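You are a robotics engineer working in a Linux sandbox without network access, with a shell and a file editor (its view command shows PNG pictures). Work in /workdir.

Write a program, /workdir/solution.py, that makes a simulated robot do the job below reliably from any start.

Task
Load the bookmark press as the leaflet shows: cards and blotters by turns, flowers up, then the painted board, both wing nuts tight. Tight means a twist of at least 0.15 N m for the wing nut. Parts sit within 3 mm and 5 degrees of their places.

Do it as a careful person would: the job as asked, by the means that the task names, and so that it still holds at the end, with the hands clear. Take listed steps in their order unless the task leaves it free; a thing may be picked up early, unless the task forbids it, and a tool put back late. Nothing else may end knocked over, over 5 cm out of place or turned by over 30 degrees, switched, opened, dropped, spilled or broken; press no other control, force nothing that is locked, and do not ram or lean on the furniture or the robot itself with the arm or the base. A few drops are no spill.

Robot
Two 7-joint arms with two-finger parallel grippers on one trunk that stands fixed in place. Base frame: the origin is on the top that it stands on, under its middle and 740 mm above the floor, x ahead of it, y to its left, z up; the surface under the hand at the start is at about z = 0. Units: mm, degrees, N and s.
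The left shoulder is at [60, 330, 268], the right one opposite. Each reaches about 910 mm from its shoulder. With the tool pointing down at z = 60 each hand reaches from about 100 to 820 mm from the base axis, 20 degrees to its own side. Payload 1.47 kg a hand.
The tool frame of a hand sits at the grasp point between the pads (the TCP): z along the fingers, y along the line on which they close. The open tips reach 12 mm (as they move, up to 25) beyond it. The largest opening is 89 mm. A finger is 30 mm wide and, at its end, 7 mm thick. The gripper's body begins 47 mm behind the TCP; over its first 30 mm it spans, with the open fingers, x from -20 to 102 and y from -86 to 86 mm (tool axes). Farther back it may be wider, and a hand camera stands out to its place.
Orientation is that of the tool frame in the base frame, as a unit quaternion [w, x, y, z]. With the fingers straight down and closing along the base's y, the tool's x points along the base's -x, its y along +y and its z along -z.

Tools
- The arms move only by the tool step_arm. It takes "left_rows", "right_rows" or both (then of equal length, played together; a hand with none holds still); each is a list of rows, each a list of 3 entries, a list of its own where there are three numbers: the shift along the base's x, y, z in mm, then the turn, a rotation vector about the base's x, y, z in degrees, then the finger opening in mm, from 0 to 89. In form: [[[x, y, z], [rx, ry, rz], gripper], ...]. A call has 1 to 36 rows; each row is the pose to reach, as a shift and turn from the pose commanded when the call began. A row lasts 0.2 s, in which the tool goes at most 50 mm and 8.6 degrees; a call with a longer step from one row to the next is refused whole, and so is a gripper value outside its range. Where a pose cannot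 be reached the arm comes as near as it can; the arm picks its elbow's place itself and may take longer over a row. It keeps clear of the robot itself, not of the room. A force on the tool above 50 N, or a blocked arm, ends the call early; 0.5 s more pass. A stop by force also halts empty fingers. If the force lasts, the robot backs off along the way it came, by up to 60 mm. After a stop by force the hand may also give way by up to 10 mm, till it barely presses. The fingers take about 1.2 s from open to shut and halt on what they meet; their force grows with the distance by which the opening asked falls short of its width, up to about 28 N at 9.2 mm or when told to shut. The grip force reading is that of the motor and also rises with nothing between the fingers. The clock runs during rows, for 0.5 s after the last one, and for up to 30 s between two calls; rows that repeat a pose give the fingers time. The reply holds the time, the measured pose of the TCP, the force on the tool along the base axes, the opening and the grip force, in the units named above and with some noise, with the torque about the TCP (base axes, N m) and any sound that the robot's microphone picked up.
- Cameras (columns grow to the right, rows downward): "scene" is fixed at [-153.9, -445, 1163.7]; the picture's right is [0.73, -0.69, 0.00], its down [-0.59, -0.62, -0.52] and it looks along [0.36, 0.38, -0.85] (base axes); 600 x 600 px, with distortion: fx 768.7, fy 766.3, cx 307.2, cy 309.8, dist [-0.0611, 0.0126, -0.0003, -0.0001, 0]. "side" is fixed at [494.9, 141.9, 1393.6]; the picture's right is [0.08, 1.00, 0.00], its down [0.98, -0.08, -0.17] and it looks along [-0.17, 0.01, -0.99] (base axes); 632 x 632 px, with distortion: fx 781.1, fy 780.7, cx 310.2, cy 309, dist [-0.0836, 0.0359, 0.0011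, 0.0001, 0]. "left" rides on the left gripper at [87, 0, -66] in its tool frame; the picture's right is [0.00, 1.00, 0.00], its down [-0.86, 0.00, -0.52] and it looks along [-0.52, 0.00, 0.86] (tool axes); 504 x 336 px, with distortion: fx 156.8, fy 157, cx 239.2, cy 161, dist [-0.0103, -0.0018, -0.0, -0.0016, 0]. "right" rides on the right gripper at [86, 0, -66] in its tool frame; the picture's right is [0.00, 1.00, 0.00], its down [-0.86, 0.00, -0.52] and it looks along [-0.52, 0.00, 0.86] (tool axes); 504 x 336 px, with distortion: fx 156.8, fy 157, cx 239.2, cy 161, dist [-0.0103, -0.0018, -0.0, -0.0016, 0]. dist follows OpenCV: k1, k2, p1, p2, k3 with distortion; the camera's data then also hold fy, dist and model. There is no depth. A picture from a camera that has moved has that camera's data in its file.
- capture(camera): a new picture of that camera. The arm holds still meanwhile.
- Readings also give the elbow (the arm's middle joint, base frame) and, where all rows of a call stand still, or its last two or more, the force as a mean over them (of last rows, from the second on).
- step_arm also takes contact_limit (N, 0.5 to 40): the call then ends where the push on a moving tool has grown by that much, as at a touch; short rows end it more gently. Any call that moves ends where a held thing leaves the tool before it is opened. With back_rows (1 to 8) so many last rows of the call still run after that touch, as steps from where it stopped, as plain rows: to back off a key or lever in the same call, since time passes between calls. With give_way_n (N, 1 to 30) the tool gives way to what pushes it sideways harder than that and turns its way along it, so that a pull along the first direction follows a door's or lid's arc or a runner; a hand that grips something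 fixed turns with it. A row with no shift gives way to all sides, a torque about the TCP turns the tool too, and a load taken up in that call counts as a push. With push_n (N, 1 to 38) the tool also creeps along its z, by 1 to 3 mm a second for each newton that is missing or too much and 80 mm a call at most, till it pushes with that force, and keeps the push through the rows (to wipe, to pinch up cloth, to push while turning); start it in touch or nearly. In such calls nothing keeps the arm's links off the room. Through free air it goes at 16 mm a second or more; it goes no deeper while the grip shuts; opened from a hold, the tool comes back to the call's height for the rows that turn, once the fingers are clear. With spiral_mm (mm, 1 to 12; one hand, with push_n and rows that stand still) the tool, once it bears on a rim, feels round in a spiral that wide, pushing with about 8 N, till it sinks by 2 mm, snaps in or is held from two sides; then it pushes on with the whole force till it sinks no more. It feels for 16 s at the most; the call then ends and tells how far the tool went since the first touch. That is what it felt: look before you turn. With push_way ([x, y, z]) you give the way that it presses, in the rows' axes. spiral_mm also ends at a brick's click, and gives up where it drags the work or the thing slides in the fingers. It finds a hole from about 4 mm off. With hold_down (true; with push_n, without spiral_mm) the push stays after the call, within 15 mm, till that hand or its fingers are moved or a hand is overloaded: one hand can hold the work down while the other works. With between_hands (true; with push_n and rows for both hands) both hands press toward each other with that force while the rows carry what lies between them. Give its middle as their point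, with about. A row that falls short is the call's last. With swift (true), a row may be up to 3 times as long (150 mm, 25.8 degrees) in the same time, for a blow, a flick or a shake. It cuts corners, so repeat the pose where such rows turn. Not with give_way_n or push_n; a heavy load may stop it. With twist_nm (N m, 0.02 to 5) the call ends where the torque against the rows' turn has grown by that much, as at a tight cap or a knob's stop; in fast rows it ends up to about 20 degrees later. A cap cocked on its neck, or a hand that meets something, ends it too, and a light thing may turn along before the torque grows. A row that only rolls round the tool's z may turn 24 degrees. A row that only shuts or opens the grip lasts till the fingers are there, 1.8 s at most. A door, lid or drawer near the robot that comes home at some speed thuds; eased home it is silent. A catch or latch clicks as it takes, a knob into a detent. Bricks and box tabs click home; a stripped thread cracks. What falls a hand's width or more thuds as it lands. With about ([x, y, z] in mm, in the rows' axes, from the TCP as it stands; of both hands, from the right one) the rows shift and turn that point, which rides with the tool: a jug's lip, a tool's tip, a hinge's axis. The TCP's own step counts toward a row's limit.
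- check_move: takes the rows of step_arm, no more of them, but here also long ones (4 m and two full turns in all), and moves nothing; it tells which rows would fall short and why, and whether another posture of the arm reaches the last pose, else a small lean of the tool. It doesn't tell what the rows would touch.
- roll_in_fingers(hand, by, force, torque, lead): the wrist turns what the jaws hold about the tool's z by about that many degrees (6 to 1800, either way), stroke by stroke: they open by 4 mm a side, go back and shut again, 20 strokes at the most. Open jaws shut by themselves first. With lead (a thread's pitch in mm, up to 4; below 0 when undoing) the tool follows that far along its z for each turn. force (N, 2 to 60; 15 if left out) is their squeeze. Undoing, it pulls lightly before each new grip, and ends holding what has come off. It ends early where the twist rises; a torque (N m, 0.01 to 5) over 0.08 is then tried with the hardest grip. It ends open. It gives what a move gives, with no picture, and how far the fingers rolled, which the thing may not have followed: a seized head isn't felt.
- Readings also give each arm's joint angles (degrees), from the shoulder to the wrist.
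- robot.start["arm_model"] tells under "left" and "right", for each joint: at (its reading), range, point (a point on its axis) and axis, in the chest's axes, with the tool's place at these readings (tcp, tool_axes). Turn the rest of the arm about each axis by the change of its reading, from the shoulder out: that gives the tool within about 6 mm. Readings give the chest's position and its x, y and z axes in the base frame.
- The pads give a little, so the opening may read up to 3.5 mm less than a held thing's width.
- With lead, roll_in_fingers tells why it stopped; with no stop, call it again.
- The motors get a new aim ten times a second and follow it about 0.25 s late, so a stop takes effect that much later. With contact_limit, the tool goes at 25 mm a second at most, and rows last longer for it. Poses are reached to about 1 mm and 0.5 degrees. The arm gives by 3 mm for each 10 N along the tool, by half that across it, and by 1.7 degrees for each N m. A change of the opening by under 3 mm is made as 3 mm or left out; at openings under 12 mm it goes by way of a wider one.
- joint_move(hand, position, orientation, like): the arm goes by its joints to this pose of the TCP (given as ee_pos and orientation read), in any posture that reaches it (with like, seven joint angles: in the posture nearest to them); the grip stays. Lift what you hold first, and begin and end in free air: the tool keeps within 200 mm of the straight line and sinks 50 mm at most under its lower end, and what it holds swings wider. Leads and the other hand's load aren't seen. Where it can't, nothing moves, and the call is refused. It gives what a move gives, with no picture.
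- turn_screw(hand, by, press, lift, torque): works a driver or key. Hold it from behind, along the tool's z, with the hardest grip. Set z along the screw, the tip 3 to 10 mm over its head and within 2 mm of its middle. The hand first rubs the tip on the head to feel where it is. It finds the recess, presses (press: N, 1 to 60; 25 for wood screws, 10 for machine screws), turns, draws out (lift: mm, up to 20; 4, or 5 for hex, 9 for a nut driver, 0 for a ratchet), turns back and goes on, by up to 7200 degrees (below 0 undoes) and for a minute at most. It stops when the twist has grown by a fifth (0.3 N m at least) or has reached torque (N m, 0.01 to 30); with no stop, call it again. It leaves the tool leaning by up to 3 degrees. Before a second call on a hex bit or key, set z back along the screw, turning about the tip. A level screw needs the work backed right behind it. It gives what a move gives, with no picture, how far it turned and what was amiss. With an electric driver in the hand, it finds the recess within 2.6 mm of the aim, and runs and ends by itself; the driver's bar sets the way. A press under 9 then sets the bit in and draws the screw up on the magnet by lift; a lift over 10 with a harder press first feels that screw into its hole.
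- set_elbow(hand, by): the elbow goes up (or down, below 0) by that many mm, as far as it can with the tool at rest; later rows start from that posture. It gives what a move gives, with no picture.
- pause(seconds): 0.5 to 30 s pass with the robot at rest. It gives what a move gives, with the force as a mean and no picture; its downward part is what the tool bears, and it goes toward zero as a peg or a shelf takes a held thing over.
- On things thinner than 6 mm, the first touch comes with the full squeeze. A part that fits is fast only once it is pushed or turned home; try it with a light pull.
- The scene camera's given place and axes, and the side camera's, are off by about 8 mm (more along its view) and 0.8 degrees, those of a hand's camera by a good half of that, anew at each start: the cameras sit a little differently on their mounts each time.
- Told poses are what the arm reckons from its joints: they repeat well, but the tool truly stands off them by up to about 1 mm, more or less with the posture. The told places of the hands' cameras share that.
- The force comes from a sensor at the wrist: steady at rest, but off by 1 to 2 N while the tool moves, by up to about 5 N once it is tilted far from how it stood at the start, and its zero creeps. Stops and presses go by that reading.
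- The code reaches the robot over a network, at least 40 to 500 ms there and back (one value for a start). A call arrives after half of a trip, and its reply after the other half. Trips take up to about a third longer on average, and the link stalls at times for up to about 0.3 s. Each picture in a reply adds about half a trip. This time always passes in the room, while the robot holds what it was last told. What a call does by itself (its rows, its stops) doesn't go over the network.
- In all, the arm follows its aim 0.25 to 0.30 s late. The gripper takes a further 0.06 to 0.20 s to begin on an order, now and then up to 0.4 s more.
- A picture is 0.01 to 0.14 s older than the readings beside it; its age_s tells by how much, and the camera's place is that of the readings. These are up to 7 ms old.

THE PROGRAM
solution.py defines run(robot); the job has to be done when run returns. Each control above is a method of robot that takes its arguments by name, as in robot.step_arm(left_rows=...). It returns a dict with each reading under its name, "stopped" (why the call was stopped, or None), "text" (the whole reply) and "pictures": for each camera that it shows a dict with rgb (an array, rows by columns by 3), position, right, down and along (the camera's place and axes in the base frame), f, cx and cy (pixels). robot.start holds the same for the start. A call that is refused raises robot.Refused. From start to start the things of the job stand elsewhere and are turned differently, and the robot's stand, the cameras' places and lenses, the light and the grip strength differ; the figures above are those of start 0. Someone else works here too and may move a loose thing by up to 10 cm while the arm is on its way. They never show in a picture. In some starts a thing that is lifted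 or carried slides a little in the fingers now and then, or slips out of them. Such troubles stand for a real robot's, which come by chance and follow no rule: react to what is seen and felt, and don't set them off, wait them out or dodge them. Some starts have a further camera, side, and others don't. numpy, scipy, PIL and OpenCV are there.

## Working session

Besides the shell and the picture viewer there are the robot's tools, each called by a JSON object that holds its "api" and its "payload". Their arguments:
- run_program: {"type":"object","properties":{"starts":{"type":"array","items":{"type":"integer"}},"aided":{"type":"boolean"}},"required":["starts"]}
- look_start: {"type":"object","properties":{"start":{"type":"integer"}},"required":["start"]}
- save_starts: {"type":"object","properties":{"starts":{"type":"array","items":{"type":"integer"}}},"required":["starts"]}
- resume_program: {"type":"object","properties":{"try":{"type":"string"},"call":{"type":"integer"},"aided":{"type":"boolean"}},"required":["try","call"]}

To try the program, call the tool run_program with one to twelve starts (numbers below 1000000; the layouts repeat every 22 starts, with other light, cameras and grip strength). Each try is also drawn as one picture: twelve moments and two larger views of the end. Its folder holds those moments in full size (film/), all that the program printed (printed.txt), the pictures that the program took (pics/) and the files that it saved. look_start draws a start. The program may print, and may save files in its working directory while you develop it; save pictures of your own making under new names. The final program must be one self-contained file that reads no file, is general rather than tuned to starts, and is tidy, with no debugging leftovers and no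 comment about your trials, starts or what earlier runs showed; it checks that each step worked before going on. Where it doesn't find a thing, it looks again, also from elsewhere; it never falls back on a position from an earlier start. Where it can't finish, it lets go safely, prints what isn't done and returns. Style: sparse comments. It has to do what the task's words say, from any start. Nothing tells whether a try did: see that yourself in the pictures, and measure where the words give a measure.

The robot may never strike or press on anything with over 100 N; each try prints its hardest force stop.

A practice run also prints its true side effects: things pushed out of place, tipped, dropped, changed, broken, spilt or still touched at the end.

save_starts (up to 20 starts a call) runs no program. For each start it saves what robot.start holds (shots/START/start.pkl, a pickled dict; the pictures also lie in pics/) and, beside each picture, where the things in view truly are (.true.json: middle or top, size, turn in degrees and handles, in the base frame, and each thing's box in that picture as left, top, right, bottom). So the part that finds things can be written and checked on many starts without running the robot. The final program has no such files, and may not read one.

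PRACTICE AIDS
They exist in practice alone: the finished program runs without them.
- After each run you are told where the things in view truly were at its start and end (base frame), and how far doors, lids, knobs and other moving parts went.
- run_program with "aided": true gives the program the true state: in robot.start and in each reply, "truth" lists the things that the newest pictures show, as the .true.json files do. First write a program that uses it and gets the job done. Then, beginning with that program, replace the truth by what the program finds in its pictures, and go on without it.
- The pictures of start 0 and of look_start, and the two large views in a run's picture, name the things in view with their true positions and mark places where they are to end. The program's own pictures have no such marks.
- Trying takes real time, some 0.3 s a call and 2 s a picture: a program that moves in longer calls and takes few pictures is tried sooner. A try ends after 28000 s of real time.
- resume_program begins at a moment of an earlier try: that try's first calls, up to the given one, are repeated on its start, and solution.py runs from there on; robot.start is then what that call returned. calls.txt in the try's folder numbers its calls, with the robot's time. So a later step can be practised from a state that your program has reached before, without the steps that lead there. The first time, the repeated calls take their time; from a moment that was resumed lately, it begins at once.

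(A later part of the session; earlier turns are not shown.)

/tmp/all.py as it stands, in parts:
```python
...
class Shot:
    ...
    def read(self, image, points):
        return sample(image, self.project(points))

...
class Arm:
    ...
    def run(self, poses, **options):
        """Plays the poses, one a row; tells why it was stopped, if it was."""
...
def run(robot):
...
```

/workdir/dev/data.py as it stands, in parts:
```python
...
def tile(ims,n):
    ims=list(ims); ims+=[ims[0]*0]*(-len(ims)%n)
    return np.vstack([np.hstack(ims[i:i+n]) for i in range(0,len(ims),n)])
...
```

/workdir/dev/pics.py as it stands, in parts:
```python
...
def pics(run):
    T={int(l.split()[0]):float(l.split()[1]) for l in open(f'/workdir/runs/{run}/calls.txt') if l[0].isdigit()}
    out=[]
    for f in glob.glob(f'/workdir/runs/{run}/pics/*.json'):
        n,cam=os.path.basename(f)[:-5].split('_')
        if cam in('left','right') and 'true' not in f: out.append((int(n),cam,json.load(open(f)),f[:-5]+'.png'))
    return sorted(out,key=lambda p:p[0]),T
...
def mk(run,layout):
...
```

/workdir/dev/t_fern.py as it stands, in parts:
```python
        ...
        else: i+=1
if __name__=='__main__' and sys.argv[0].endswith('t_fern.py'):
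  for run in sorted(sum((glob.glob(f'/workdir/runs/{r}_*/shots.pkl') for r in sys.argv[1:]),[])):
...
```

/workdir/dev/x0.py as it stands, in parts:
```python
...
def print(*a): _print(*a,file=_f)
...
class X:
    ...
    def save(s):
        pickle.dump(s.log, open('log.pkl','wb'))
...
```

View /workdir/dev/m0.png

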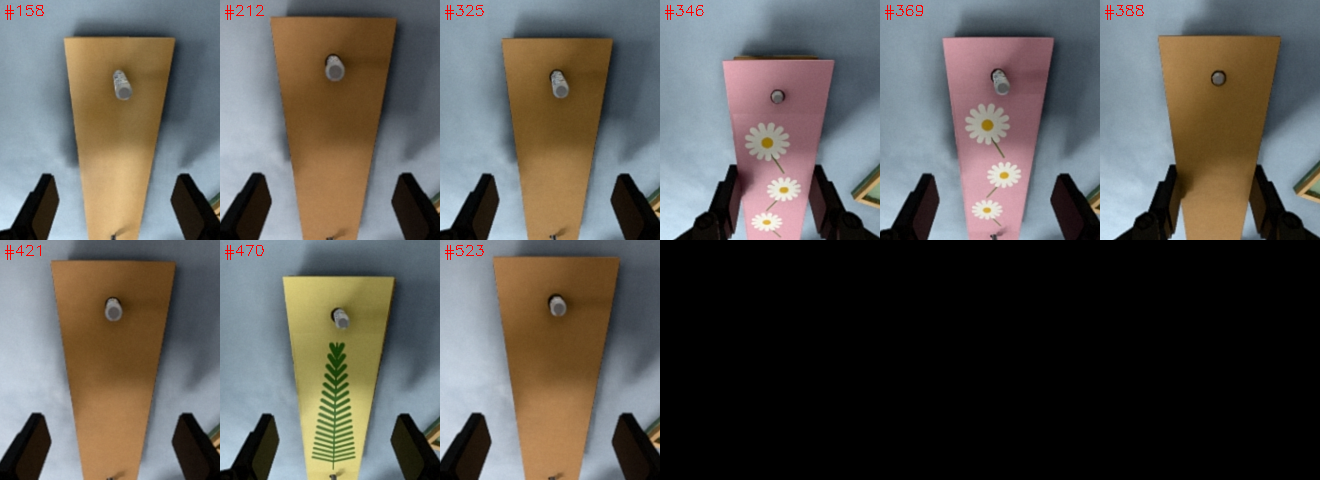

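{"api": "run_program", "payload": {"starts": [452,453,454,455,456,457,458,459,460,461]}}

```text
start 452: the program ran to its end; ended at 1288 s after 719 calls; force stops 0; side effects: none; picture: runs/039_start452/film.png
truly, at the start (base frame, mm): press base middle [259.0, 121.0, 25.0], turned 178.0 degrees; corrugated card middle [234.0, 470.0, 20.0], turned -111.0 degrees; daisy blotter middle [292.0, -130.0, 19.0], turned -89.0 degrees; corrugated card middle [315.0, 439.0, 20.0], turned -111.0 degrees; fern blotter middle [379.0, -130.0, 19.0], turned -90.0 degrees; corrugated card middle [395.0, 409.0, 20.0], turned -111.0 degrees; painted board middle [408.0, -83.0, 26.0], turned 4.0 degrees; wing nut middle [69.0, 99.0, 5.0], turned -136.0 degrees; wing nut middle [69.0, -102.0, 5.0], turned 98.0 degrees; blotter tray middle [355.0, -130.0, 9.0], turned -90.0 degrees; bookmark press leaflet middle [625.0, 156.0, 133.0], turned -90.0 degrees
truly, at the end (base frame, mm): press base middle [261.0, 123.0, 25.0], turned 178.0 degrees; corrugated card middle [262.0, 122.0, 29.0], turned 177.0 degrees; daisy blotter middle [262.0, 122.0, 19.0], turned -2.0 degrees; corrugated card middle [262.0, 122.0, 22.0], turned 178.0 degrees; fern blotter middle [262.0, 122.0, 26.0], turned -2.0 degrees; corrugated card middle [261.0, 122.0, 16.0], turned 177.0 degrees; painted board middle [262.0, 122.0, 37.0], turned 178.0 degrees; wing nut middle [343.0, 119.0, 52.0], turned -174.0 degrees; wing nut middle [179.0, 126.0, 52.0], turned 133.0 degrees; card tray middle [315.0, 439.0, 9.0], turned -111.0 degrees
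The press is loaded and both wing nuts are tight.

start 453: the program ran to its end; ended at 1595 s after 1086 calls; force stops 0; side effects: none; picture: runs/039_start453/film.png
truly, at the start (base frame, mm): press base middle [229.0, -91.0, 25.0], turned 41.0 degrees; corrugated card middle [200.0, 171.0, 20.0], turned -88.0 degrees; daisy blotter middle [293.0, -430.0, 19.0], turned -90.0 degrees; corrugated card middle [286.0, 173.0, 20.0], turned -88.0 degrees; fern blotter middle [379.0, -430.0, 19.0], turned -90.0 degrees; corrugated card middle [371.0, 176.0, 20.0], turned -88.0 degrees; painted board middle [417.0, -411.0, 26.0], turned 69.0 degrees; wing nut middle [220.0, -314.0, 12.0], turned 162.0 degrees; wing nut middle [123.0, -604.0, 5.0], turned 106.0 degrees; bookmark press leaflet middle [614.0, -46.0, 133.0], turned -91.0 degrees; blotter tray middle [355.0, -430.0, 9.0], turned -90.0 degrees; card tray middle [286.0, 173.0, 9.0], turned -88.0 degrees
truly, at the end (base frame, mm): press base middle [175.0, -64.0, 25.0], turned 88.0 degrees; corrugated card middle [175.0, -64.0, 16.0], turned -92.0 degrees; daisy blotter middle [175.0, -64.0, 19.0], turned 88.0 degrees; corrugated card middle [175.0, -65.0, 22.0], turned -92.0 degrees; fern blotter middle [176.0, -65.0, 26.0], turned 88.0 degrees; corrugated card middle [175.0, -65.0, 29.0], turned -92.0 degrees; painted board middle [175.0, -63.0, 37.0], turned -92.0 degrees; wing nut middle [178.0, 18.0, 52.0], turned -62.0 degrees; wing nut middle [173.0, -146.0, 52.0], turned -179.0 degrees; blotter tray middle [352.0, -424.0, 9.0], turned -91.0 degrees
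Looking again: the nut is not where it should be.
Looking again: the nut does not stand between the fingers.
The press is loaded and both wing nuts are tight.

start 454: the program ran to its end; ended at 1291 s after 784 calls; force stops 0; side effects: none; picture: runs/039_start454/film.png
truly, at the start (base frame, mm): press base middle [226.0, 199.0, 25.0], turned 21.0 degrees; corrugated card middle [203.0, 513.0, 20.0], turned -97.0 degrees; daisy blotter middle [293.0, -80.0, 19.0], turned -90.0 degrees; corrugated card middle [289.0, 502.0, 20.0], turned -97.0 degrees; fern blotter middle [379.0, -80.0, 25.0], turned -90.0 degrees; corrugated card middle [374.0, 491.0, 20.0], turned -97.0 degrees; painted board middle [417.0, 35.0, 20.0], turned 68.0 degrees; wing nut middle [127.0, 80.0, 5.0], turned 173.0 degrees; wing nut middle [215.0, -272.0, 5.0], turned 128.0 degrees; blotter tray middle [355.0, -80.0, 9.0], turned -90.0 degrees; bookmark press leaflet middle [627.0, 185.0, 133.0], turned -89.0 degrees
truly, at the end (base frame, mm): press base middle [267.0, 203.0, 25.0], turned 33.0 degrees; corrugated card middle [268.0, 203.0, 29.0], turned -147.0 degrees; daisy blotter middle [268.0, 203.0, 19.0], turned -147.0 degrees; corrugated card middle [268.0, 203.0, 22.0], turned -147.0 degrees; fern blotter middle [268.0, 203.0, 26.0], turned -147.0 degrees; corrugated card middle [268.0, 202.0, 16.0], turned -147.0 degrees; painted board middle [268.0, 203.0, 37.0], turned 33.0 degrees; wing nut middle [199.0, 158.0, 52.0], turned 126.0 degrees; wing nut middle [335.0, 248.0, 52.0], turned 102.0 degrees; card tray middle [289.0, 502.0, 9.0], turned -97.0 degrees
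The press is loaded and both wing nuts are tight.

start 455: the program ran to its end; ended at 1392 s after 867 calls; force stops 0; side effects: none; picture: runs/039_start455/film.png
truly, at the start (base frame, mm): press base middle [388.0, -115.0, 25.0], turned -149.0 degrees; corrugated card middle [196.0, 136.0, 20.0], turned -95.0 degrees; daisy blotter middle [293.0, -430.0, 19.0], turned -90.0 degrees; corrugated card middle [282.0, 128.0, 20.0], turned -95.0 degrees; fern blotter middle [379.0, -430.0, 19.0], turned -90.0 degrees; corrugated card middle [368.0, 120.0, 20.0], turned -95.0 degrees; painted board middle [406.0, -452.0, 26.0], turned 102.0 degrees; wing nut middle [153.0, -346.0, 5.0], turned 10.0 degrees; wing nut middle [363.0, -635.0, 5.0], turned 23.0 degrees; bookmark press leaflet middle [625.0, -166.0, 133.0], turned -91.0 degrees; card tray middle [282.0, 128.0, 9.0], turned -95.0 degrees
truly, at the end (base frame, mm): press base middle [388.0, -110.0, 25.0], turned -152.0 degrees; corrugated card middle [388.0, -110.0, 22.0], turned -152.0 degrees; daisy blotter middle [388.0, -110.0, 19.0], turned 28.0 degrees; corrugated card middle [389.0, -110.0, 29.0], turned -152.0 degrees; fern blotter middle [388.0, -110.0, 26.0], turned 28.0 degrees; corrugated card middle [388.0, -110.0, 16.0], turned -152.0 degrees; painted board middle [388.0, -110.0, 37.0], turned -152.0 degrees; wing nut middle [316.0, -149.0, 52.0], turned -115.0 degrees; wing nut middle [460.0, -71.0, 52.0], turned -112.0 degrees; blotter tray middle [355.0, -430.0, 9.0], turned -90.0 degrees
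Looking again: the right hand did not arrive (stopped in row 7 (right hand): the held thing left the tool; the commanded pose is now the measured one).
Looking again: the right hand did not arrive (stopped in row 8 (right hand): the held thing left the tool; the commanded pose is now the measured one).
The press is loaded and both wing nuts are tight.

start 456: the program ran to its end; ended at 1218 s after 708 calls; force stops 0; side effects: none; picture: runs/039_start456/film.png
truly, at the start (base frame, mm): press base middle [380.0, 106.0, 25.0], turned -110.0 degrees; corrugated card middle [241.0, 390.0, 20.0], turned -83.0 degrees; daisy blotter middle [293.0, -180.0, 19.0], turned -90.0 degrees; corrugated card middle [326.0, 401.0, 20.0], turned -83.0 degrees; fern blotter middle [379.0, -180.0, 20.0], turned -90.0 degrees; corrugated card middle [412.0, 411.0, 20.0], turned -83.0 degrees; painted board middle [439.0, -165.0, 25.0], turned -80.0 degrees; wing nut middle [83.0, -97.0, 5.0], turned 111.0 degrees; wing nut middle [285.0, -360.0, 5.0], turned -63.0 degrees; bookmark press leaflet middle [629.0, 135.0, 133.0], turned -90.0 degrees; blotter tray middle [355.0, -180.0, 9.0], turned -90.0 degrees
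truly, at the end (base frame, mm): press base middle [381.0, 108.0, 25.0], turned -115.0 degrees; corrugated card middle [381.0, 107.0, 29.0], turned 65.0 degrees; daisy blotter middle [381.0, 108.0, 19.0], turned -115.0 degrees; corrugated card middle [380.0, 107.0, 22.0], turned -115.0 degrees; fern blotter middle [380.0, 107.0, 26.0], turned -115.0 degrees; corrugated card middle [381.0, 108.0, 16.0], turned -115.0 degrees; painted board middle [382.0, 108.0, 37.0], turned 65.0 degrees; wing nut middle [346.0, 33.0, 52.0], turned -78.0 degrees; wing nut middle [415.0, 182.0, 52.0], turned -77.0 degrees; card tray middle [326.0, 401.0, 9.0], turned -83.0 degrees
The press is loaded and both wing nuts are tight.

start 457: the program ran to its end; ended at 1380 s after 766 calls; force stops 0; side effects: none; picture: runs/039_start457/film.png
truly, at the start (base frame, mm): press base middle [275.0, 200.0, 25.0], turned -30.0 degrees; corrugated card middle [203.0, 485.0, 20.0], turned -96.0 degrees; daisy blotter middle [293.0, -130.0, 19.0], turned -90.0 degrees; corrugated card middle [289.0, 476.0, 20.0], turned -96.0 degrees; fern blotter middle [379.0, -130.0, 19.0], turned -90.0 degrees; corrugated card middle [374.0, 467.0, 20.0], turned -96.0 degrees; painted board middle [447.0, -153.0, 25.0], turned -13.0 degrees; wing nut middle [260.0, 53.0, 5.0], turned -164.0 degrees; wing nut middle [69.0, -144.0, 5.0], turned -96.0 degrees; bookmark press leaflet middle [624.0, 150.0, 133.0], turned -90.0 degrees; blotter tray middle [355.0, -130.0, 9.0], turned -90.0 degrees
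truly, at the end (base frame, mm): press base middle [276.0, 160.0, 25.0], turned -44.0 degrees; corrugated card middle [275.0, 160.0, 22.0], turned 136.0 degrees; daisy blotter middle [276.0, 159.0, 19.0], turned -44.0 degrees; corrugated card middle [275.0, 159.0, 29.0], turned 136.0 degrees; fern blotter middle [276.0, 160.0, 26.0], turned -44.0 degrees; corrugated card middle [275.0, 160.0, 16.0], turned 136.0 degrees; painted board middle [276.0, 160.0, 37.0], turned 135.0 degrees; wing nut middle [217.0, 217.0, 52.0], turned 79.0 degrees; wing nut middle [334.0, 103.0, 52.0], turned 105.0 degrees; card tray middle [289.0, 476.0, 9.0], turned -96.0 degrees
The press is loaded and both wing nuts are tight.

start 458: the program ran to its end; ended at 1920 s after 1048 calls; force stops 0; side effects: none; picture: runs/039_start458/film.png
truly, at the start (base frame, mm): press base middle [349.0, -154.0, 25.0], turned 91.0 degrees; corrugated card middle [186.0, 107.0, 20.0], turned -84.0 degrees; daisy blotter middle [271.0, -471.0, 19.0], turned -89.0 degrees; corrugated card middle [272.0, 117.0, 20.0], turned -84.0 degrees; fern blotter middle [357.0, -470.0, 24.0], turned -89.0 degrees; corrugated card middle [357.0, 127.0, 20.0], turned -84.0 degrees; painted board middle [412.0, -542.0, 24.0], turned 84.0 degrees; wing nut middle [211.0, -443.0, 11.0], turned -77.0 degrees; wing nut middle [218.0, -620.0, 9.0], turned -57.0 degrees; card tray middle [272.0, 117.0, 9.0], turned -84.0 degrees; bookmark press leaflet middle [618.0, -201.0, 133.0], turned -93.0 degrees
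truly, at the end (base frame, mm): press base middle [347.0, -153.0, 25.0], turned 91.0 degrees; corrugated card middle [346.0, -152.0, 22.0], turned -89.0 degrees; daisy blotter middle [347.0, -152.0, 19.0], turned -89.0 degrees; corrugated card middle [347.0, -153.0, 29.0], turned -90.0 degrees; fern blotter middle [347.0, -153.0, 26.0], turned -90.0 degrees; corrugated card middle [347.0, -153.0, 16.0], turned -89.0 degrees; painted board middle [347.0, -153.0, 37.0], turned 90.0 degrees; wing nut middle [348.0, -235.0, 52.0], turned 42.0 degrees; wing nut middle [346.0, -71.0, 52.0], turned 76.0 degrees; blotter tray middle [331.0, -473.0, 9.0], turned -88.0 degrees
Looking again: the right hand did not arrive (stopped in row 14 (right hand): the held thing left the tool; the commanded pose is now the measured one).
Looking again: the nut is not where it should be.
Looking again: the right hand did not arrive (stopped in row 11 (right hand): the held thing left the tool; the commanded pose is now the measured one).
The press is loaded and both wing nuts are tight.

start 459: the program ran to its end; ended at 1614 s after 989 calls; force stops 0; side effects: none; picture: runs/039_start459/film.png
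truly, at the start (base frame, mm): press base middle [373.0, 144.0, 25.0], turned 126.0 degrees; corrugated card middle [204.0, 472.0, 20.0], turned -90.0 degrees; daisy blotter middle [233.0, -141.0, 19.0], turned -91.0 degrees; corrugated card middle [290.0, 473.0, 20.0], turned -90.0 degrees; fern blotter middle [318.0, -147.0, 25.0], turned -91.0 degrees; corrugated card middle [376.0, 473.0, 20.0], turned -90.0 degrees; painted board middle [339.0, -211.0, 25.0], turned -140.0 degrees; wing nut middle [179.0, 61.0, 5.0], turned -167.0 degrees; wing nut middle [35.0, -111.0, 5.0], turned 131.0 degrees; bookmark press leaflet middle [581.0, 161.0, 133.0], turned -91.0 degrees; blotter tray middle [295.0, -146.0, 9.0], turned -92.0 degrees
truly, at the end (base frame, mm): press base middle [372.0, 149.0, 25.0], turned 124.0 degrees; corrugated card middle [371.0, 149.0, 29.0], turned 125.0 degrees; daisy blotter middle [371.0, 150.0, 19.0], turned -55.0 degrees; corrugated card middle [371.0, 150.0, 22.0], turned 125.0 degrees; fern blotter middle [371.0, 150.0, 26.0], turned -55.0 degrees; corrugated card middle [372.0, 149.0, 16.0], turned -56.0 degrees; painted board middle [371.0, 150.0, 37.0], turned -55.0 degrees; wing nut middle [418.0, 82.0, 52.0], turned -105.0 degrees; wing nut middle [326.0, 217.0, 52.0], turned 96.0 degrees; card tray middle [290.0, 473.0, 9.0], turned -90.0 degrees
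Looking again: the right hand did not arrive (stopped in row 7 (right hand): the held thing left the tool; the commanded pose is now the measured one).
Looking again: the card slipped out.
Looking again: the right hand did not arrive (stopped in row 8 (right hand): the held thing left the tool; the commanded pose is now the measured one).
Looking again: the right hand did not arrive (stopped in row 7 (right hand): the held thing left the tool; the commanded pose is now the measured one).
The press is loaded and both wing nuts are tight.

start 460: the program ran to its end; ended at 1335 s after 773 calls; force stops 1, the hardest at 50 N; side effects: none; picture: runs/039_start460/film.png
truly, at the start (base frame, mm): press base middle [289.0, 62.0, 25.0], turned 15.0 degrees; corrugated card middle [223.0, 298.0, 20.0], turned -87.0 degrees; daisy blotter middle [293.0, -230.0, 19.0], turned -90.0 degrees; corrugated card middle [309.0, 302.0, 20.0], turned -87.0 degrees; fern blotter middle [379.0, -230.0, 19.0], turned -90.0 degrees; corrugated card middle [395.0, 306.0, 20.0], turned -87.0 degrees; painted board middle [427.0, -243.0, 26.0], turned 77.0 degrees; wing nut middle [36.0, -84.0, 5.0], turned -103.0 degrees; wing nut middle [123.0, -255.0, 5.0], turned 8.0 degrees; bookmark press leaflet middle [627.0, 62.0, 133.0], turned -91.0 degrees; blotter tray middle [355.0, -230.0, 9.0], turned -90.0 degrees
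truly, at the end (base frame, mm): press base middle [289.0, 68.0, 25.0], turned 13.0 degrees; corrugated card middle [290.0, 68.0, 22.0], turned 14.0 degrees; daisy blotter middle [289.0, 68.0, 19.0], turned 13.0 degrees; corrugated card middle [289.0, 69.0, 29.0], turned -167.0 degrees; fern blotter middle [289.0, 68.0, 26.0], turned 13.0 degrees; corrugated card middle [289.0, 68.0, 16.0], turned -167.0 degrees; painted board middle [289.0, 69.0, 37.0], turned -167.0 degrees; wing nut middle [369.0, 87.0, 52.0], turned -77.0 degrees; wing nut middle [210.0, 49.0, 52.0], turned 105.0 degrees; blotter tray middle [355.0, -230.0, 9.0], turned -90.0 degrees; card tray middle [309.0, 302.0, 9.0], turned -87.0 degrees
The press is loaded and both wing nuts are tight.

start 461: the program ran to its end; ended at 1108 s after 722 calls; force stops 0; side effects: none; picture: runs/039_start461/film.png
truly, at the start (base frame, mm): press base middle [374.0, 243.0, 25.0], turned -144.0 degrees; corrugated card middle [225.0, 478.0, 20.0], turned -91.0 degrees; daisy blotter middle [293.0, -130.0, 19.0], turned -90.0 degrees; corrugated card middle [311.0, 477.0, 20.0], turned -91.0 degrees; fern blotter middle [379.0, -130.0, 22.0], turned -89.0 degrees; corrugated card middle [397.0, 475.0, 20.0], turned -91.0 degrees; painted board middle [441.0, -43.0, 23.0], turned 64.0 degrees; wing nut middle [360.0, 100.0, 5.0], turned 47.0 degrees; wing nut middle [108.0, -147.0, 5.0], turned 71.0 degrees; blotter tray middle [355.0, -130.0, 9.0], turned -90.0 degrees; bookmark press leaflet middle [627.0, 172.0, 133.0], turned -90.0 degrees
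truly, at the end (base frame, mm): press base middle [372.0, 252.0, 25.0], turned -144.0 degrees; corrugated card middle [372.0, 253.0, 29.0], turned -144.0 degrees; daisy blotter middle [372.0, 253.0, 19.0], turned -144.0 degrees; corrugated card middle [372.0, 253.0, 22.0], turned -144.0 degrees; fern blotter middle [372.0, 253.0, 26.0], turned -144.0 degrees; corrugated card middle [371.0, 251.0, 16.0], turned -145.0 degrees; painted board middle [371.0, 253.0, 37.0], turned 36.0 degrees; wing nut middle [438.0, 300.0, 52.0], turned -144.0 degrees; wing nut middle [305.0, 204.0, 52.0], turned 99.0 degrees; card tray middle [311.0, 477.0, 9.0], turned -91.0 degrees
The press is loaded and both wing nuts are tight.
```

```bash
cd /workdir && grep -v -E "s (step_arm|check_move|capture|set_elbow|joint_move)$" runs/039_start460/calls.txt | head -20; cat runs/039_start460/printed.txt | head; ls runs/039_start460/film; cat dev/pics.py; cat dev/dbg.py
```

```text
The press is loaded and both wing nuts are tight.
00_0s.png
01_37s.png
02_85s.png
03_134s.png
04_217s.png
05_300s.png
06_467s.png
07_644s.png
08_801s.png
09_937s.png
10_1162s.png
11_1335s.png
import glob,json,cv2,numpy as np,os,re
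def pics(run):
    T={int(l.split()[0]):float(l.split()[1]) for l in open(f'/workdir/runs/{run}/calls.txt') if l[0].isdigit()}
    out=[]
    for f in glob.glob(f'/workdir/runs/{run}/pics/*.json'):
        n,cam=os.path.basename(f)[:-5].split('_')
        if cam in('left','right') and 'true' not in f: out.append((int(n),cam,json.load(open(f)),f[:-5]+'.png'))
    return sorted(out,key=lambda p:p[0]),T
exec(open('/workdir/dev/data.py').read())
def mk(run,layout):
    P,T=pics(run)
    class R: start=pickle.load(open(f'/workdir/shots/{layout}/start.pkl','rb')); Refused=Exception
    job=Job(R); S={}
    for n,cam,j,f in P:
        if n==0: continue
        a=job.arms[cam=='right']; j['rgb']=cv2.imread(f)[...,::-1]
        r,d,al=(np.array(j[k]) for k in('right','down','along'))
        tx=unit(-.857*d-.515*al); tz=unit(-.515*d+.857*al)
        ax=np.array([-tx,r,-tz]).T
        S[n]=Shot(j,a.gains,a.mount,pose_of(np.array(j['position'])-ax@LENS,ax),89,job.room.pillars); S[n].side=cam
    first=list(S.values())[:8]
    for a in job.arms: a.gains[:]=colour_gains([s for s in first if s.side==a.side][1:])
    job.room.learn(first)
    return job,S


import pickle as _pk, time as _tm, os as _os
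_out=[None]; _n=[0]; _t0=_tm.time()
np.set_printoptions(suppress=True,precision=2,linewidth=250,legacy='1.25')
def dbg(*a):
    if _out[0] is None: _out[0]=open('out.txt','w',buffering=1)
    if a[0]=='STEP': a+=('real',round(_tm.time()-_t0))
    print(*[' '.join(str(x).split()) if not isinstance(x,str) else x for x in a],file=_out[0])
def keep(picture,arm):
    _n[0]+=1
    p=dict(picture); p['rgb']=cv2.imencode('.png',np.asarray(p['rgb']))[1]
    with open('shots.pkl','ab') as f: _pk.dump((p,arm.gains,arm.mount,arm.pose,arm.gap,arm.load in THICKNESS,arm.side,_T[0]),f)
    return _n[0]-1
_T=[[]]
def truth(arm,name,near=None):
    t=[t for t in _T[0] if name in t['name'] and 'tray' not in t['name']]
    if near is not None: t.sort(key=lambda t:np.linalg.norm(np.array(t['centre'][:2])-near[:2]))
    return ('T',t[0]['centre'],t[0]['yaw'],t[0]['tilt']) if t else ''
class _Spy:
    def __init__(s,r): s.r=r; s.start=r.start; s.Refused=r.Refused
    def __getattr__(s,n):
        def f(**k):
            r=getattr(s.r,n)(**k)
            if r.get('truth'): _T[0]=r['truth']
            if n=='check_move' and 'short' in r['text']: dbg('  check',r['text'][r['text'].find('('):][:90])
            return r
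        return f
_run=run
def run(robot): _run(_Spy(robot))
```

View /workdir/runs/039_start453/film.png

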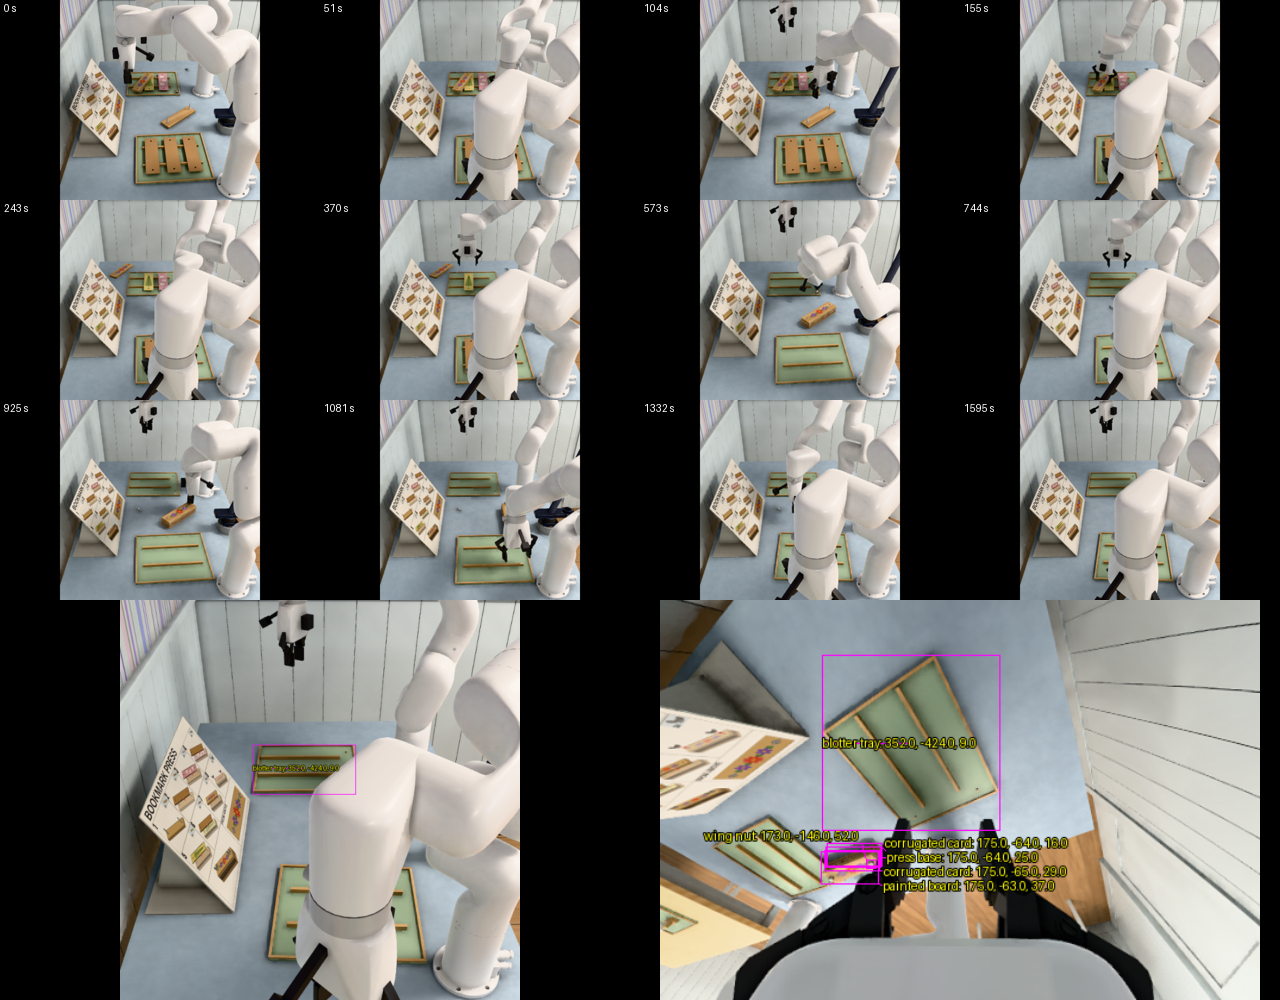

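```bash
cd /workdir && awk '$2>880 && $2<1110 {printf "%s:%s(%.1f) ", $1, substr($4,1,4), $2-t} {t=$2}' runs/039_start453/calls.txt | fold -w 200; echo; cat > /tmp/u.py <<'E'
exec(open('/workdir/dev/pics.py').read())
job,S=mk('039_start453',453%22); P,T=pics('039_start453')
for n in S:
    if 840<T[n]<1130: print(n,T[n],S[n].side,S[n].hand.round())
E
python /tmp/u.py
```

```text
666:step(3.2) 667:step(1.6) 668:step(1.2) 669:chec(0.0) 670:step(2.0) 671:chec(0.1) 672:step(1.1) 673:step(1.2) 674:step(3.2) 675:step(3.6) 676:step(1.4) 677:step(1.2) 678:step(1.1) 679:step(1.4) 680:
step(2.4) 681:step(0.8) 682:step(1.9) 683:step(7.0) 684:step(1.4) 685:step(2.3) 686:step(0.8) 687:step(1.6) 688:step(6.2) 689:step(1.3) 690:step(2.4) 691:step(0.8) 692:step(1.8) 693:step(5.4) 694:step
(1.4) 695:step(2.5) 696:step(0.8) 697:step(1.7) 698:step(6.4) 699:step(1.4) 700:step(2.4) 701:step(0.8) 702:step(1.5) 703:step(7.0) 704:step(1.4) 705:step(2.4) 706:step(0.8) 707:step(1.7) 708:step(6.2
) 709:step(1.4) 710:step(2.4) 711:step(0.8) 712:step(1.5) 713:step(5.8) 714:step(1.4) 715:step(2.4) 716:step(0.7) 717:step(1.6) 718:step(6.2) 719:step(1.4) 720:step(2.4) 721:step(0.7) 722:step(1.6) 72
3:step(6.2) 724:step(1.4) 725:step(2.5) 726:step(0.8) 727:step(1.8) 728:step(5.0) 729:step(1.3) 730:step(2.4) 731:step(0.8) 732:step(1.6) 733:step(6.0) 734:step(1.3) 735:step(2.0) 736:step(2.2) 737:st
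ep(1.4) 738:step(1.0) 739:step(2.3) 740:chec(0.2) 741:step(3.8) 742:step(3.7) 743:chec(0.1) 744:step(3.0) 745:capt(0.0) 746:chec(0.1) 747:step(1.4) 748:capt(0.1) 749:chec(0.1) 750:step(2.6) 751:capt(0
.0) 752:step(2.7) 753:chec(0.2) 754:step(4.4) 755:chec(0.1) 756:step(5.1) 757:set_(1.2) 758:capt(0.0) 759:chec(0.1) 760:step(1.6) 761:set_(1.0) 762:capt(0.0) 763:chec(0.1) 764:step(4.2) 765:capt(0.1) 
766:chec(1.2) 767:step(2.8) 768:join(1.7) 769:join(1.8) 770:chec(0.0) 771:step(4.9) 772:set_(1.3) 773:capt(0.0) 774:chec(0.1) 775:step(1.6) 776:set_(1.0) 777:capt(0.1) 778:chec(0.1) 779:step(4.1) 780:
step(4.0) 781:set_(1.7) 782:capt(0.1) 783:chec(1.2) 
639 842.4 left [185. -60. 108. 140.   0.   0.]
643 848.7 left [262. -69. 130. -20.  -0.   0.]
647 857.5 left [ 238.  -98.  109. -140.    0.   -0.]
681 903.6 left [ 199. -152.   74.  140.   -0.   -0.]
684 913.9 left [ 179. -157.   73.  100.   -0.   -0.]
687 918.6 left [ 310. -202.   74.   60.   -0.    0.]
707 968.7 left [398.  41.  74. 100.  -0.  -0.]
710 978.7 left [424.  30.  74. 120.  -0.   0.]
713 986.8 left [403.  32.  74.  60.  -0.   0.]
```

```bash
cd /workdir && awk '/^[0-9]/{printf "%s:%s(%.1f) ", $1, substr($4,1,3), $2-t} {t=$2}' runs/039_start460/calls.txt | sed 's/ste//g; s/[0-9]*:che([0-9.]*) //g' | fold -w 220 | tail -32; cat > /tmp/u2.py <<'E'
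exec(open('/workdir/dev/pics.py').read())
job,S=mk('039_start460',460%22); P,T=pics('039_start460')
for n in S:
    if T[n]>600: print(n,T[n],S[n].side,S[n].hand.round())
E
python /tmp/u2.py
```

```text
2:(3.8) 3:(3.8) 5:(4.7) 7:(2.0) 8:set(1.3) 9:cap(0.2) 11:(2.0) 12:set(1.5) 13:cap(0.3) 15:(2.3) 16:cap(0.2) 18:(1.7) 19:cap(0.2) 21:(3.8) 22:joi(1.7) 23:joi(1.7) 25:(2.8) 26:set(1.4) 27:cap(0.3) 29:(2.7) 30:set(1.5) 31:c
ap(0.2) 33:(2.1) 34:cap(0.3) 36:(2.3) 37:cap(0.3) 39:(3.4) 40:joi(2.3) 42:(4.4) 43:set(1.2) 44:cap(0.2) 46:(4.1) 47:set(1.5) 48:cap(0.2) 50:(3.8) 51:(3.8) 52:cap(0.3) 54:(3.8) 55:cap(0.3) 57:(4.0) 58:cap(0.3) 60:(3.8) 61
:(3.7) 62:cap(0.2) 64:(4.8) 65:(4.8) 66:cap(0.2) 68:(3.7) 69:joi(2.1) 71:(4.4) 72:set(1.3) 73:cap(0.3) 75:(5.0) 76:cap(0.3) 78:(3.6) 79:cap(0.2) 81:(3.3) 82:cap(0.3) 84:(3.6) 85:(3.4) 86:cap(0.2) 88:(3.3) 89:cap(0.3) 91:
(3.7) 92:(3.5) 93:set(1.5) 94:cap(0.2) 96:(4.8) 97:(4.8) 98:cap(0.3) 100:(1.4) 101:cap(0.2) 103:(1.7) 104:cap(0.2) 105:(3.1) 106:(1.8) 107:(1.4) 109:(4.2) 110:(2.9) 111:(1.3) 112:(1.3) 113:(1.4) 115:(2.4) 116:set(1.4) 11
7:cap(0.3) 119:(2.2) 121:(3.4) 122:set(1.5) 123:cap(0.3) 125:(1.4) 126:cap(0.2) 128:(1.5) 129:(2.8) 130:cap(0.3) 132:(3.4) 133:cap(0.2) 135:(1.4) 136:cap(0.2) 138:(1.6) 139:cap(0.3) 140:(3.0) 141:(1.4) 142:(1.4) 144:(3.5
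) 145:cap(0.3) 146:(1.2) 147:(3.0) 148:cap(0.3) 149:(2.3) 150:(1.4) 151:(1.4) 152:(1.7) 154:(1.4) 155:(2.4) 156:(2.5) 157:(1.2) 158:(1.6) 159:(1.2) 161:(3.4) 162:joi(1.5) 164:(4.4) 165:cap(0.2) 167:(2.2) 168:cap(0.3) 170
:(2.3) 171:(2.7) 172:cap(0.2) 174:(4.1) 175:set(1.3) 176:cap(0.3) 178:(1.4) 179:cap(0.3) 181:(1.6) 182:cap(0.2) 183:(3.1) 184:(1.4) 185:(1.4) 186:cap(0.3) 187:cap(0.6) 189:(4.0) 190:cap(0.3) 191:(1.3) 192:(2.5) 193:cap(0
.3) 194:(1.8) 195:cap(0.3) 196:(1.3) 197:(2.5) 198:cap(0.3) 199:(1.8) 200:cap(0.3) 201:(1.3) 202:(2.6) 203:cap(0.3) 204:(1.9) 205:cap(0.2) 206:(1.2) 207:(3.0) 208:cap(0.3) 209:(2.1) 210:(1.2) 211:(1.2) 212:(1.8) 214:(1.4
) 215:(2.2) 216:(2.5) 217:(1.3) 218:(1.6) 219:(1.2) 220:(1.6) 222:(1.0) 223:cap(0.2) 225:(1.4) 226:cap(0.2) 228:(1.6) 229:(2.4) 230:cap(0.2) 232:(3.5) 233:cap(0.3) 235:(4.8) 236:(4.8) 237:set(1.7) 238:cap(0.2) 240:(5.4) 
241:(6.8) 242:cap(0.2) 243:(3.9) 244:(1.6) 245:(1.3) 247:(4.1) 248:cap(0.2) 249:(1.3) 250:(3.0) 251:cap(0.3) 252:(2.1) 253:(1.4) 254:(1.2) 255:(1.8) 257:(1.4) 258:(2.3) 259:(2.5) 260:(1.3) 261:(1.6) 262:(1.2) 263:(1.6) 2
65:(1.1) 266:cap(0.3) 268:(2.0) 269:cap(0.2) 271:(2.3) 272:(2.4) 273:cap(0.2) 275:(4.2) 276:cap(0.3) 278:(1.2) 279:cap(0.2) 281:(1.1) 282:cap(0.3) 283:(3.0) 284:(1.4) 285:(1.4) 286:cap(0.3) 287:cap(0.6) 289:(4.0) 290:cap
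(0.2) 291:(1.3) 292:(2.7) 293:cap(0.3) 294:(1.8) 295:cap(0.3) 296:(1.2) 297:(2.7) 298:cap(0.2) 299:(1.9) 300:cap(0.2) 301:(1.3) 302:(3.0) 303:cap(0.3) 304:(1.9) 305:(1.6) 306:(1.2) 307:(1.8) 309:(1.4) 310:(2.0) 311:(2.5)
 312:(1.2) 313:(1.7) 314:(1.2) 315:(1.6) 317:(4.4) 318:joi(2.4) 320:(3.5) 321:set(1.6) 322:cap(0.2) 324:(1.9) 325:cap(0.3) 327:(2.2) 328:(2.2) 329:cap(0.3) 331:(3.4) 332:cap(0.2) 334:(1.1) 335:cap(0.3) 337:(1.3) 338:cap(
0.3) 339:(3.2) 340:(1.4) 341:(1.4) 343:(3.4) 344:cap(0.3) 345:(1.2) 346:(2.7) 347:cap(0.2) 348:(1.9) 349:cap(0.2) 350:(1.3) 351:(3.0) 352:cap(0.3) 353:(1.6) 354:(1.2) 355:(1.2) 356:(1.8) 358:(1.4) 359:(1.8) 360:(2.4) 361
:(1.2) 362:(1.6) 363:(1.2) 364:(1.7) 366:(3.5) 367:joi(1.6) 369:(3.6) 370:cap(0.3) 372:(2.0) 373:cap(0.2) 375:(2.2) 376:set(1.3) 377:(2.0) 378:cap(0.3) 380:(3.9) 381:cap(0.2) 383:(1.4) 384:cap(0.3) 386:(1.8) 387:cap(0.2)
 388:(3.1) 389:(1.4) 390:(1.4) 391:cap(0.2) 392:cap(0.6) 394:(3.7) 395:cap(0.3) 396:(1.3) 397:(3.0) 398:cap(0.2) 399:(1.7) 400:(1.5) 401:(1.2) 402:(1.8) 404:(1.4) 405:(1.2) 406:(2.4) 407:(1.2) 408:(1.6) 409:(1.1) 410:(1.
7) 412:(2.4) 413:cap(0.3) 415:(2.4) 416:cap(0.3) 418:(1.9) 419:cap(0.4) 421:(3.1) 422:(3.2) 423:cap(0.3) 425:(3.0) 426:set(1.5) 427:cap(0.3) 429:(2.5) 430:set(1.2) 431:cap(0.3) 433:(2.9) 434:cap(0.3) 436:(4.6) 437:cap(0.
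3) 439:(4.2) 440:(4.0) 441:cap(0.2) 442:(2.9) 444:(2.6) 445:(1.1) 446:(1.4) 447:(2.2) 448:(2.0) 449:(1.9) 450:(1.6) 452:(4.2) 453:(4.2) 454:(4.2) 455:set(1.3) 456:(2.0) 457:(2.0) 458:(1.6) 459:(1.1) 460:(1.6) 462:(2.5) 4
63:cap(0.2) 465:(1.8) 466:cap(0.2) 468:(3.4) 469:cap(0.3) 470:(3.8) 472:(3.8) 473:set(1.3) 474:(1.4) 475:(1.4) 476:(2.2) 477:(1.9) 478:(1.4) 479:(1.8) 481:(4.2) 482:(4.0) 483:set(1.3) 484:(1.9) 485:(2.1) 486:(1.4) 487:(1
.2) 488:(2.0) 490:(2.8) 491:cap(0.3) 493:(1.8) 494:cap(0.2) 496:(2.4) 497:cap(0.3) 499:(4.5) 500:(2.4) 501:(1.6) 502:(1.3) 503:(3.3) 504:(1.9) 505:(1.4) 507:(4.2) 508:set(1.3) 510:(1.2) 511:(1.4) 512:(3.1) 513:(4.6) 514:
(1.6) 515:(1.4) 516:(1.4) 517:(1.6) 518:(2.5) 519:(1.0) 520:(1.8) 521:(6.6) 522:(1.6) 523:(2.5) 524:(1.0) 525:(1.9) 526:(7.0) 527:(1.6) 528:(2.5) 529:(1.1) 530:(1.7) 531:(7.6) 532:(1.6) 533:(2.6) 534:(1.0) 535:(2.0) 536:
(6.1) 537:(1.5) 538:(2.6) 539:(1.0) 540:(1.8) 541:(6.0) 542:(1.6) 543:(2.7) 544:(1.1) 545:(1.7) 546:(5.2) 547:(1.6) 548:(2.7) 549:(1.0) 550:(1.9) 551:(6.5) 552:(1.7) 553:(2.7) 554:(1.0) 555:(1.8) 556:(6.8) 557:(1.6) 558:
(2.6) 559:(1.0) 560:(1.8) 561:(5.6) 562:(1.6) 563:(2.6) 564:(1.0) 565:(1.8) 566:(6.8) 567:(1.6) 568:(2.6) 569:(1.0) 570:(1.8) 571:(6.5) 572:(1.6) 573:(2.6) 574:(1.0) 575:(1.8) 576:(1.6) 577:(2.3) 578:(2.1) 579:(2.2) 580:
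(2.2) 581:(2.1) 582:(2.2) 583:(2.4) 584:(1.6) 585:(1.2) 586:(1.6) 588:(3.6) 589:cap(0.2) 591:(2.4) 592:cap(0.3) 594:(2.4) 595:cap(0.3) 597:(3.2) 598:cap(0.2) 600:(5.4) 601:cap(0.2) 603:(4.2) 604:(4.0) 605:set(1.4) 606:ca
p(0.2) 607:(3.0) 609:(6.0) 610:set(1.5) 611:(1.3) 612:(1.5) 613:(2.2) 614:(1.9) 615:(1.6) 616:(1.7) 618:(3.8) 619:(2.0) 620:(2.2) 621:(1.0) 622:(1.6) 623:(1.3) 624:(1.6) 626:(2.3) 627:cap(0.3) 629:(2.4) 630:cap(0.3) 632:
(2.8) 633:cap(0.2) 634:(3.8) 636:(2.0) 637:(1.2) 638:(1.4) 639:(2.1) 640:(2.0) 641:(2.4) 642:(1.7) 644:(3.3) 645:(2.1) 646:(2.0) 647:(1.4) 648:(1.2) 649:(1.6) 651:(1.8) 652:cap(0.3) 654:(1.6) 655:cap(0.2) 657:(3.3) 658:c
ap(0.3) 659:(3.7) 661:(4.3) 662:(1.4) 663:(2.4) 664:(2.2) 665:(2.0) 666:(1.4) 667:(1.6) 669:(4.3) 670:(2.0) 671:(2.0) 672:(1.4) 673:(1.2) 674:(1.8) 676:(2.4) 677:cap(0.3) 679:(1.7) 680:cap(0.3) 682:(2.6) 683:set(1.2) 684
:cap(0.2) 686:(2.3) 687:(2.5) 688:(2.4) 689:(1.3) 690:(3.2) 691:(1.6) 692:(1.4) 694:(3.8) 695:(3.6) 697:(1.3) 698:(1.6) 699:(2.2) 700:(3.4) 701:(1.6) 702:(1.3) 703:(1.4) 704:(1.7) 705:(2.6) 706:(1.0) 707:(1.9) 708:(6.0) 
709:(1.5) 710:(2.6) 711:(1.0) 712:(1.8) 713:(7.8) 714:(1.6) 715:(2.6) 716:(1.0) 717:(1.8) 718:(5.2) 719:(1.6) 720:(2.6) 721:(1.0) 722:(1.8) 723:(6.4) 724:(1.5) 725:(2.6) 726:(1.0) 727:(1.8) 728:(6.4) 729:(1.6) 730:(2.6) 
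731:(1.0) 732:(1.8) 733:(5.8) 734:(1.6) 735:(2.6) 736:(1.0) 737:(1.7) 738:(6.8) 739:(1.6) 740:(2.6) 741:(1.0) 742:(2.0) 743:(5.2) 744:(1.6) 745:(2.6) 746:(1.0) 747:(1.8) 748:(6.0) 749:(1.6) 750:(2.6) 751:(1.0) 752:(2.0) 
753:(7.5) 754:(1.6) 755:(2.6) 756:(1.0) 757:(1.8) 758:(6.8) 759:(1.6) 760:(2.8) 761:(0.9) 762:(1.9) 763:(1.7) 764:(1.6) 765:(2.2) 766:(2.1) 767:(2.2) 768:(2.2) 769:(2.4) 770:(1.8) 771:(1.3) 773:(4.9) 415 613.6 right [ 278.   67.  130. -167.    0.    0.]
418 616.2 right [262.  28. 110. 153.   0.  -0.]
423 624.8 right [ 291.   64.   51. -166.   -0.    0.]
426 629.7 right [ 434. -466.  131. -178.    0.    0.]
429 632.9 right [ 440. -394.  110. -158.   -0.    0.]
432 635.9 right [ 450. -462.   71. -178.   -0.   -0.]
437 644.4 right [ 450. -462.   51. -178.   -0.   -0.]
438 644.8 right [ 450. -462.   51. -178.   -0.   -0.]
441 653.2 right [ 291.   64.   93. -166.    0.    0.]
444 659.1 right [ 292.   63.   71. -166.    0.    0.]
460 692.1 right [ 449. -150.   75. -180.   -0.   -0.]
463 695.2 right [ 433. -153.   75. -140.   -0.   -0.]
466 697.6 right [ 491. -234.   76. -160.   -0.    0.]
470 705.5 right [127. -97.  76.   0.  -0.   0.]
474 712.4 right [ 136. -119.   76.  -60.   -0.    0.]
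478 719.3 right [  49. -109.   75.  -20.   -0.   -0.]
481 725.8 right [305.   0. 110. -80.  -0.   0.]
485 735.1 right [247.  46. 111. 140.  -0.   0.]
489 740.1 right [273.  67. 111.  20.  -0.   0.]
512 778.4 right [ 520. -377.   75.  100.   -0.   -0.]
515 786.0 right [ 520. -431.   76.  100.   -0.   -0.]
518 791.5 right [ 446. -411.   75.  180.   -0.   -0.]
541 855.6 right [ 444. -118.   75.  -80.   -0.   -0.]
544 861.0 right [ 391. -117.   75.  -80.   -0.   -0.]
547 869.5 right [ 439. -106.   75. -120.   -0.   -0.]
644 1061.3 right [ 209. -293.   74.  -40.   20.   -0.]
647 1066.8 right [ 151. -200.   75.   -0.   20.   -0.]
650 1070.0 right [ 227. -258.   75.  -40.   20.    0.]
653 1072.5 right [304.   0. 109. -80.  -0.   0.]
656 1074.8 right [247.  45. 110. 140.  -0.   0.]
662 1088.2 right [273.  67. 110.  20.  -0.  -0.]
683 1120.8 right [ 490. -541.   75. -120.   -0.    0.]
686 1124.8 right [ 491. -489.   76. -120.   -0.    0.]
689 1131.0 right [ 446. -519.   76. -180.   -0.   -0.]
709 1172.6 right [ 520. -377.   75.  100.    0.    0.]
712 1178.0 right [ 520. -432.   75.  100.    0.    0.]
715 1190.0 right [ 446. -410.   75. -180.    0.    0.]
735 1241.7 right [ 264. -527.   76. -120.   -0.    0.]
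738 1251.2 right [ 319. -527.   76. -120.   -0.    0.]
742 1258.4 right [ 258. -501.   75. -100.   -0.   -0.]
```

```bash
cd /workdir && cat > /tmp/u.py <<'E'
exec(open('/workdir/dev/pics.py').read())
import sys
def numbered(run):
    job,S=mk(run,int(run.split('start')[1])%22)
    C=[(int(l.split()[0]),float(l.split()[1])) for l in open(f'/workdir/runs/{run}/calls.txt') if 'capture' in l]
    assert len(C)==len(S),(len(C),len(S))
    return job,{c:(t,s) for (c,t),s in zip(C,S.values())}
if __name__=='__main__':
    job,S=numbered('039_start453'); ims=[]
    for c,(t,s) in S.items():
        if 800<t<1120:
            print(c,t,s.side,s.hand.round())
            im=s.raw.copy(); cv2.putText(im,f'{c} {t}',(3,15),0,0.5,(255,0,0)); ims.append(cv2.resize(im,None,fx=.75,fy=.75))
    save('/workdir/dev/m0.png',tile(ims,4))
    job,S=numbered('039_start460')
    for c,(t,s) in S.items():
        if 600<t: print(c,t,s.side,s.hand.round())
E
python /tmp/u.py
```

```text
628 828.4 left [ 199. -152.   74.  140.   -0.   -0.]
631 830.7 left [ 179. -157.   73.  100.   -0.   -0.]
634 833.1 left [ 310. -202.   74.   60.   -0.    0.]
654 865.5 left [398.  41.  74. 100.  -0.  -0.]
657 867.3 left [424.  30.  74. 120.  -0.   0.]
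660 870.2 left [403.  32.  74.  60.  -0.   0.]
745 1056.0 right [ 300. -234.   75. -140.   -0.    0.]
748 1057.6 right [ 355. -234.   76. -140.   -0.    0.]
751 1060.3 right [ 330. -266.   74.  -80.    0.    0.]
758 1074.0 left [ 120.  192.   74. -120.   20.   -0.]
762 1076.7 left [  50.  169.   74. -140.   20.   -0.]
765 1081.1 left [195. 239.  75. -80.  20.   0.]
773 1094.8 right [ 116. -189.   95.  120.   20.    0.]
777 1097.6 right [  45. -166.   75.  140.   20.   -0.]
782 1107.6 right [ 212. -349.   74.  -60.   20.   -0.]
413 610.8 right [ 449. -150.   75. -180.   -0.   -0.]
416 613.9 right [ 433. -153.   75. -140.   -0.   -0.]
419 616.6 right [ 491. -234.   76. -160.   -0.    0.]
423 624.8 right [127. -97.  76.   0.  -0.   0.]
427 630.0 right [ 136. -119.   76.  -60.   -0.    0.]
431 634.4 right [  49. -109.   75.  -20.   -0.   -0.]
434 639.1 right [305.   0. 110. -80.  -0.   0.]
437 644.4 right [247.  46. 111. 140.  -0.   0.]
441 653.2 right [273.  67. 111.  20.  -0.   0.]
463 695.2 right [ 520. -377.   75.  100.   -0.   -0.]
466 697.6 right [ 520. -431.   76.  100.   -0.   -0.]
469 701.7 right [ 446. -411.   75.  180.   -0.   -0.]
491 743.2 right [ 444. -118.   75.  -80.   -0.   -0.]
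494 745.6 right [ 391. -117.   75.  -80.   -0.   -0.]
497 748.7 right [ 439. -106.   75. -120.   -0.   -0.]
589 968.3 right [ 209. -293.   74.  -40.   20.   -0.]
592 971.4 right [ 151. -200.   75.   -0.   20.   -0.]
595 974.5 right [ 227. -258.   75.  -40.   20.    0.]
598 979.5 right [304.   0. 109. -80.  -0.   0.]
601 985.5 right [247.  45. 110. 140.  -0.   0.]
606 995.7 right [273.  67. 110.  20.  -0.  -0.]
627 1033.9 right [ 490. -541.   75. -120.   -0.    0.]
630 1037.0 right [ 491. -489.   76. -120.   -0.    0.]
633 1040.4 right [ 446. -519.   76. -180.   -0.   -0.]
652 1072.1 right [ 520. -377.   75.  100.    0.    0.]
655 1074.3 right [ 520. -432.   75.  100.    0.    0.]
658 1078.4 right [ 446. -410.   75. -180.    0.    0.]
677 1114.2 right [ 264. -527.   76. -120.   -0.    0.]
680 1116.6 right [ 319. -527.   76. -120.   -0.    0.]
684 1121.0 right [ 258. -501.   75. -100.   -0.   -0.]
```

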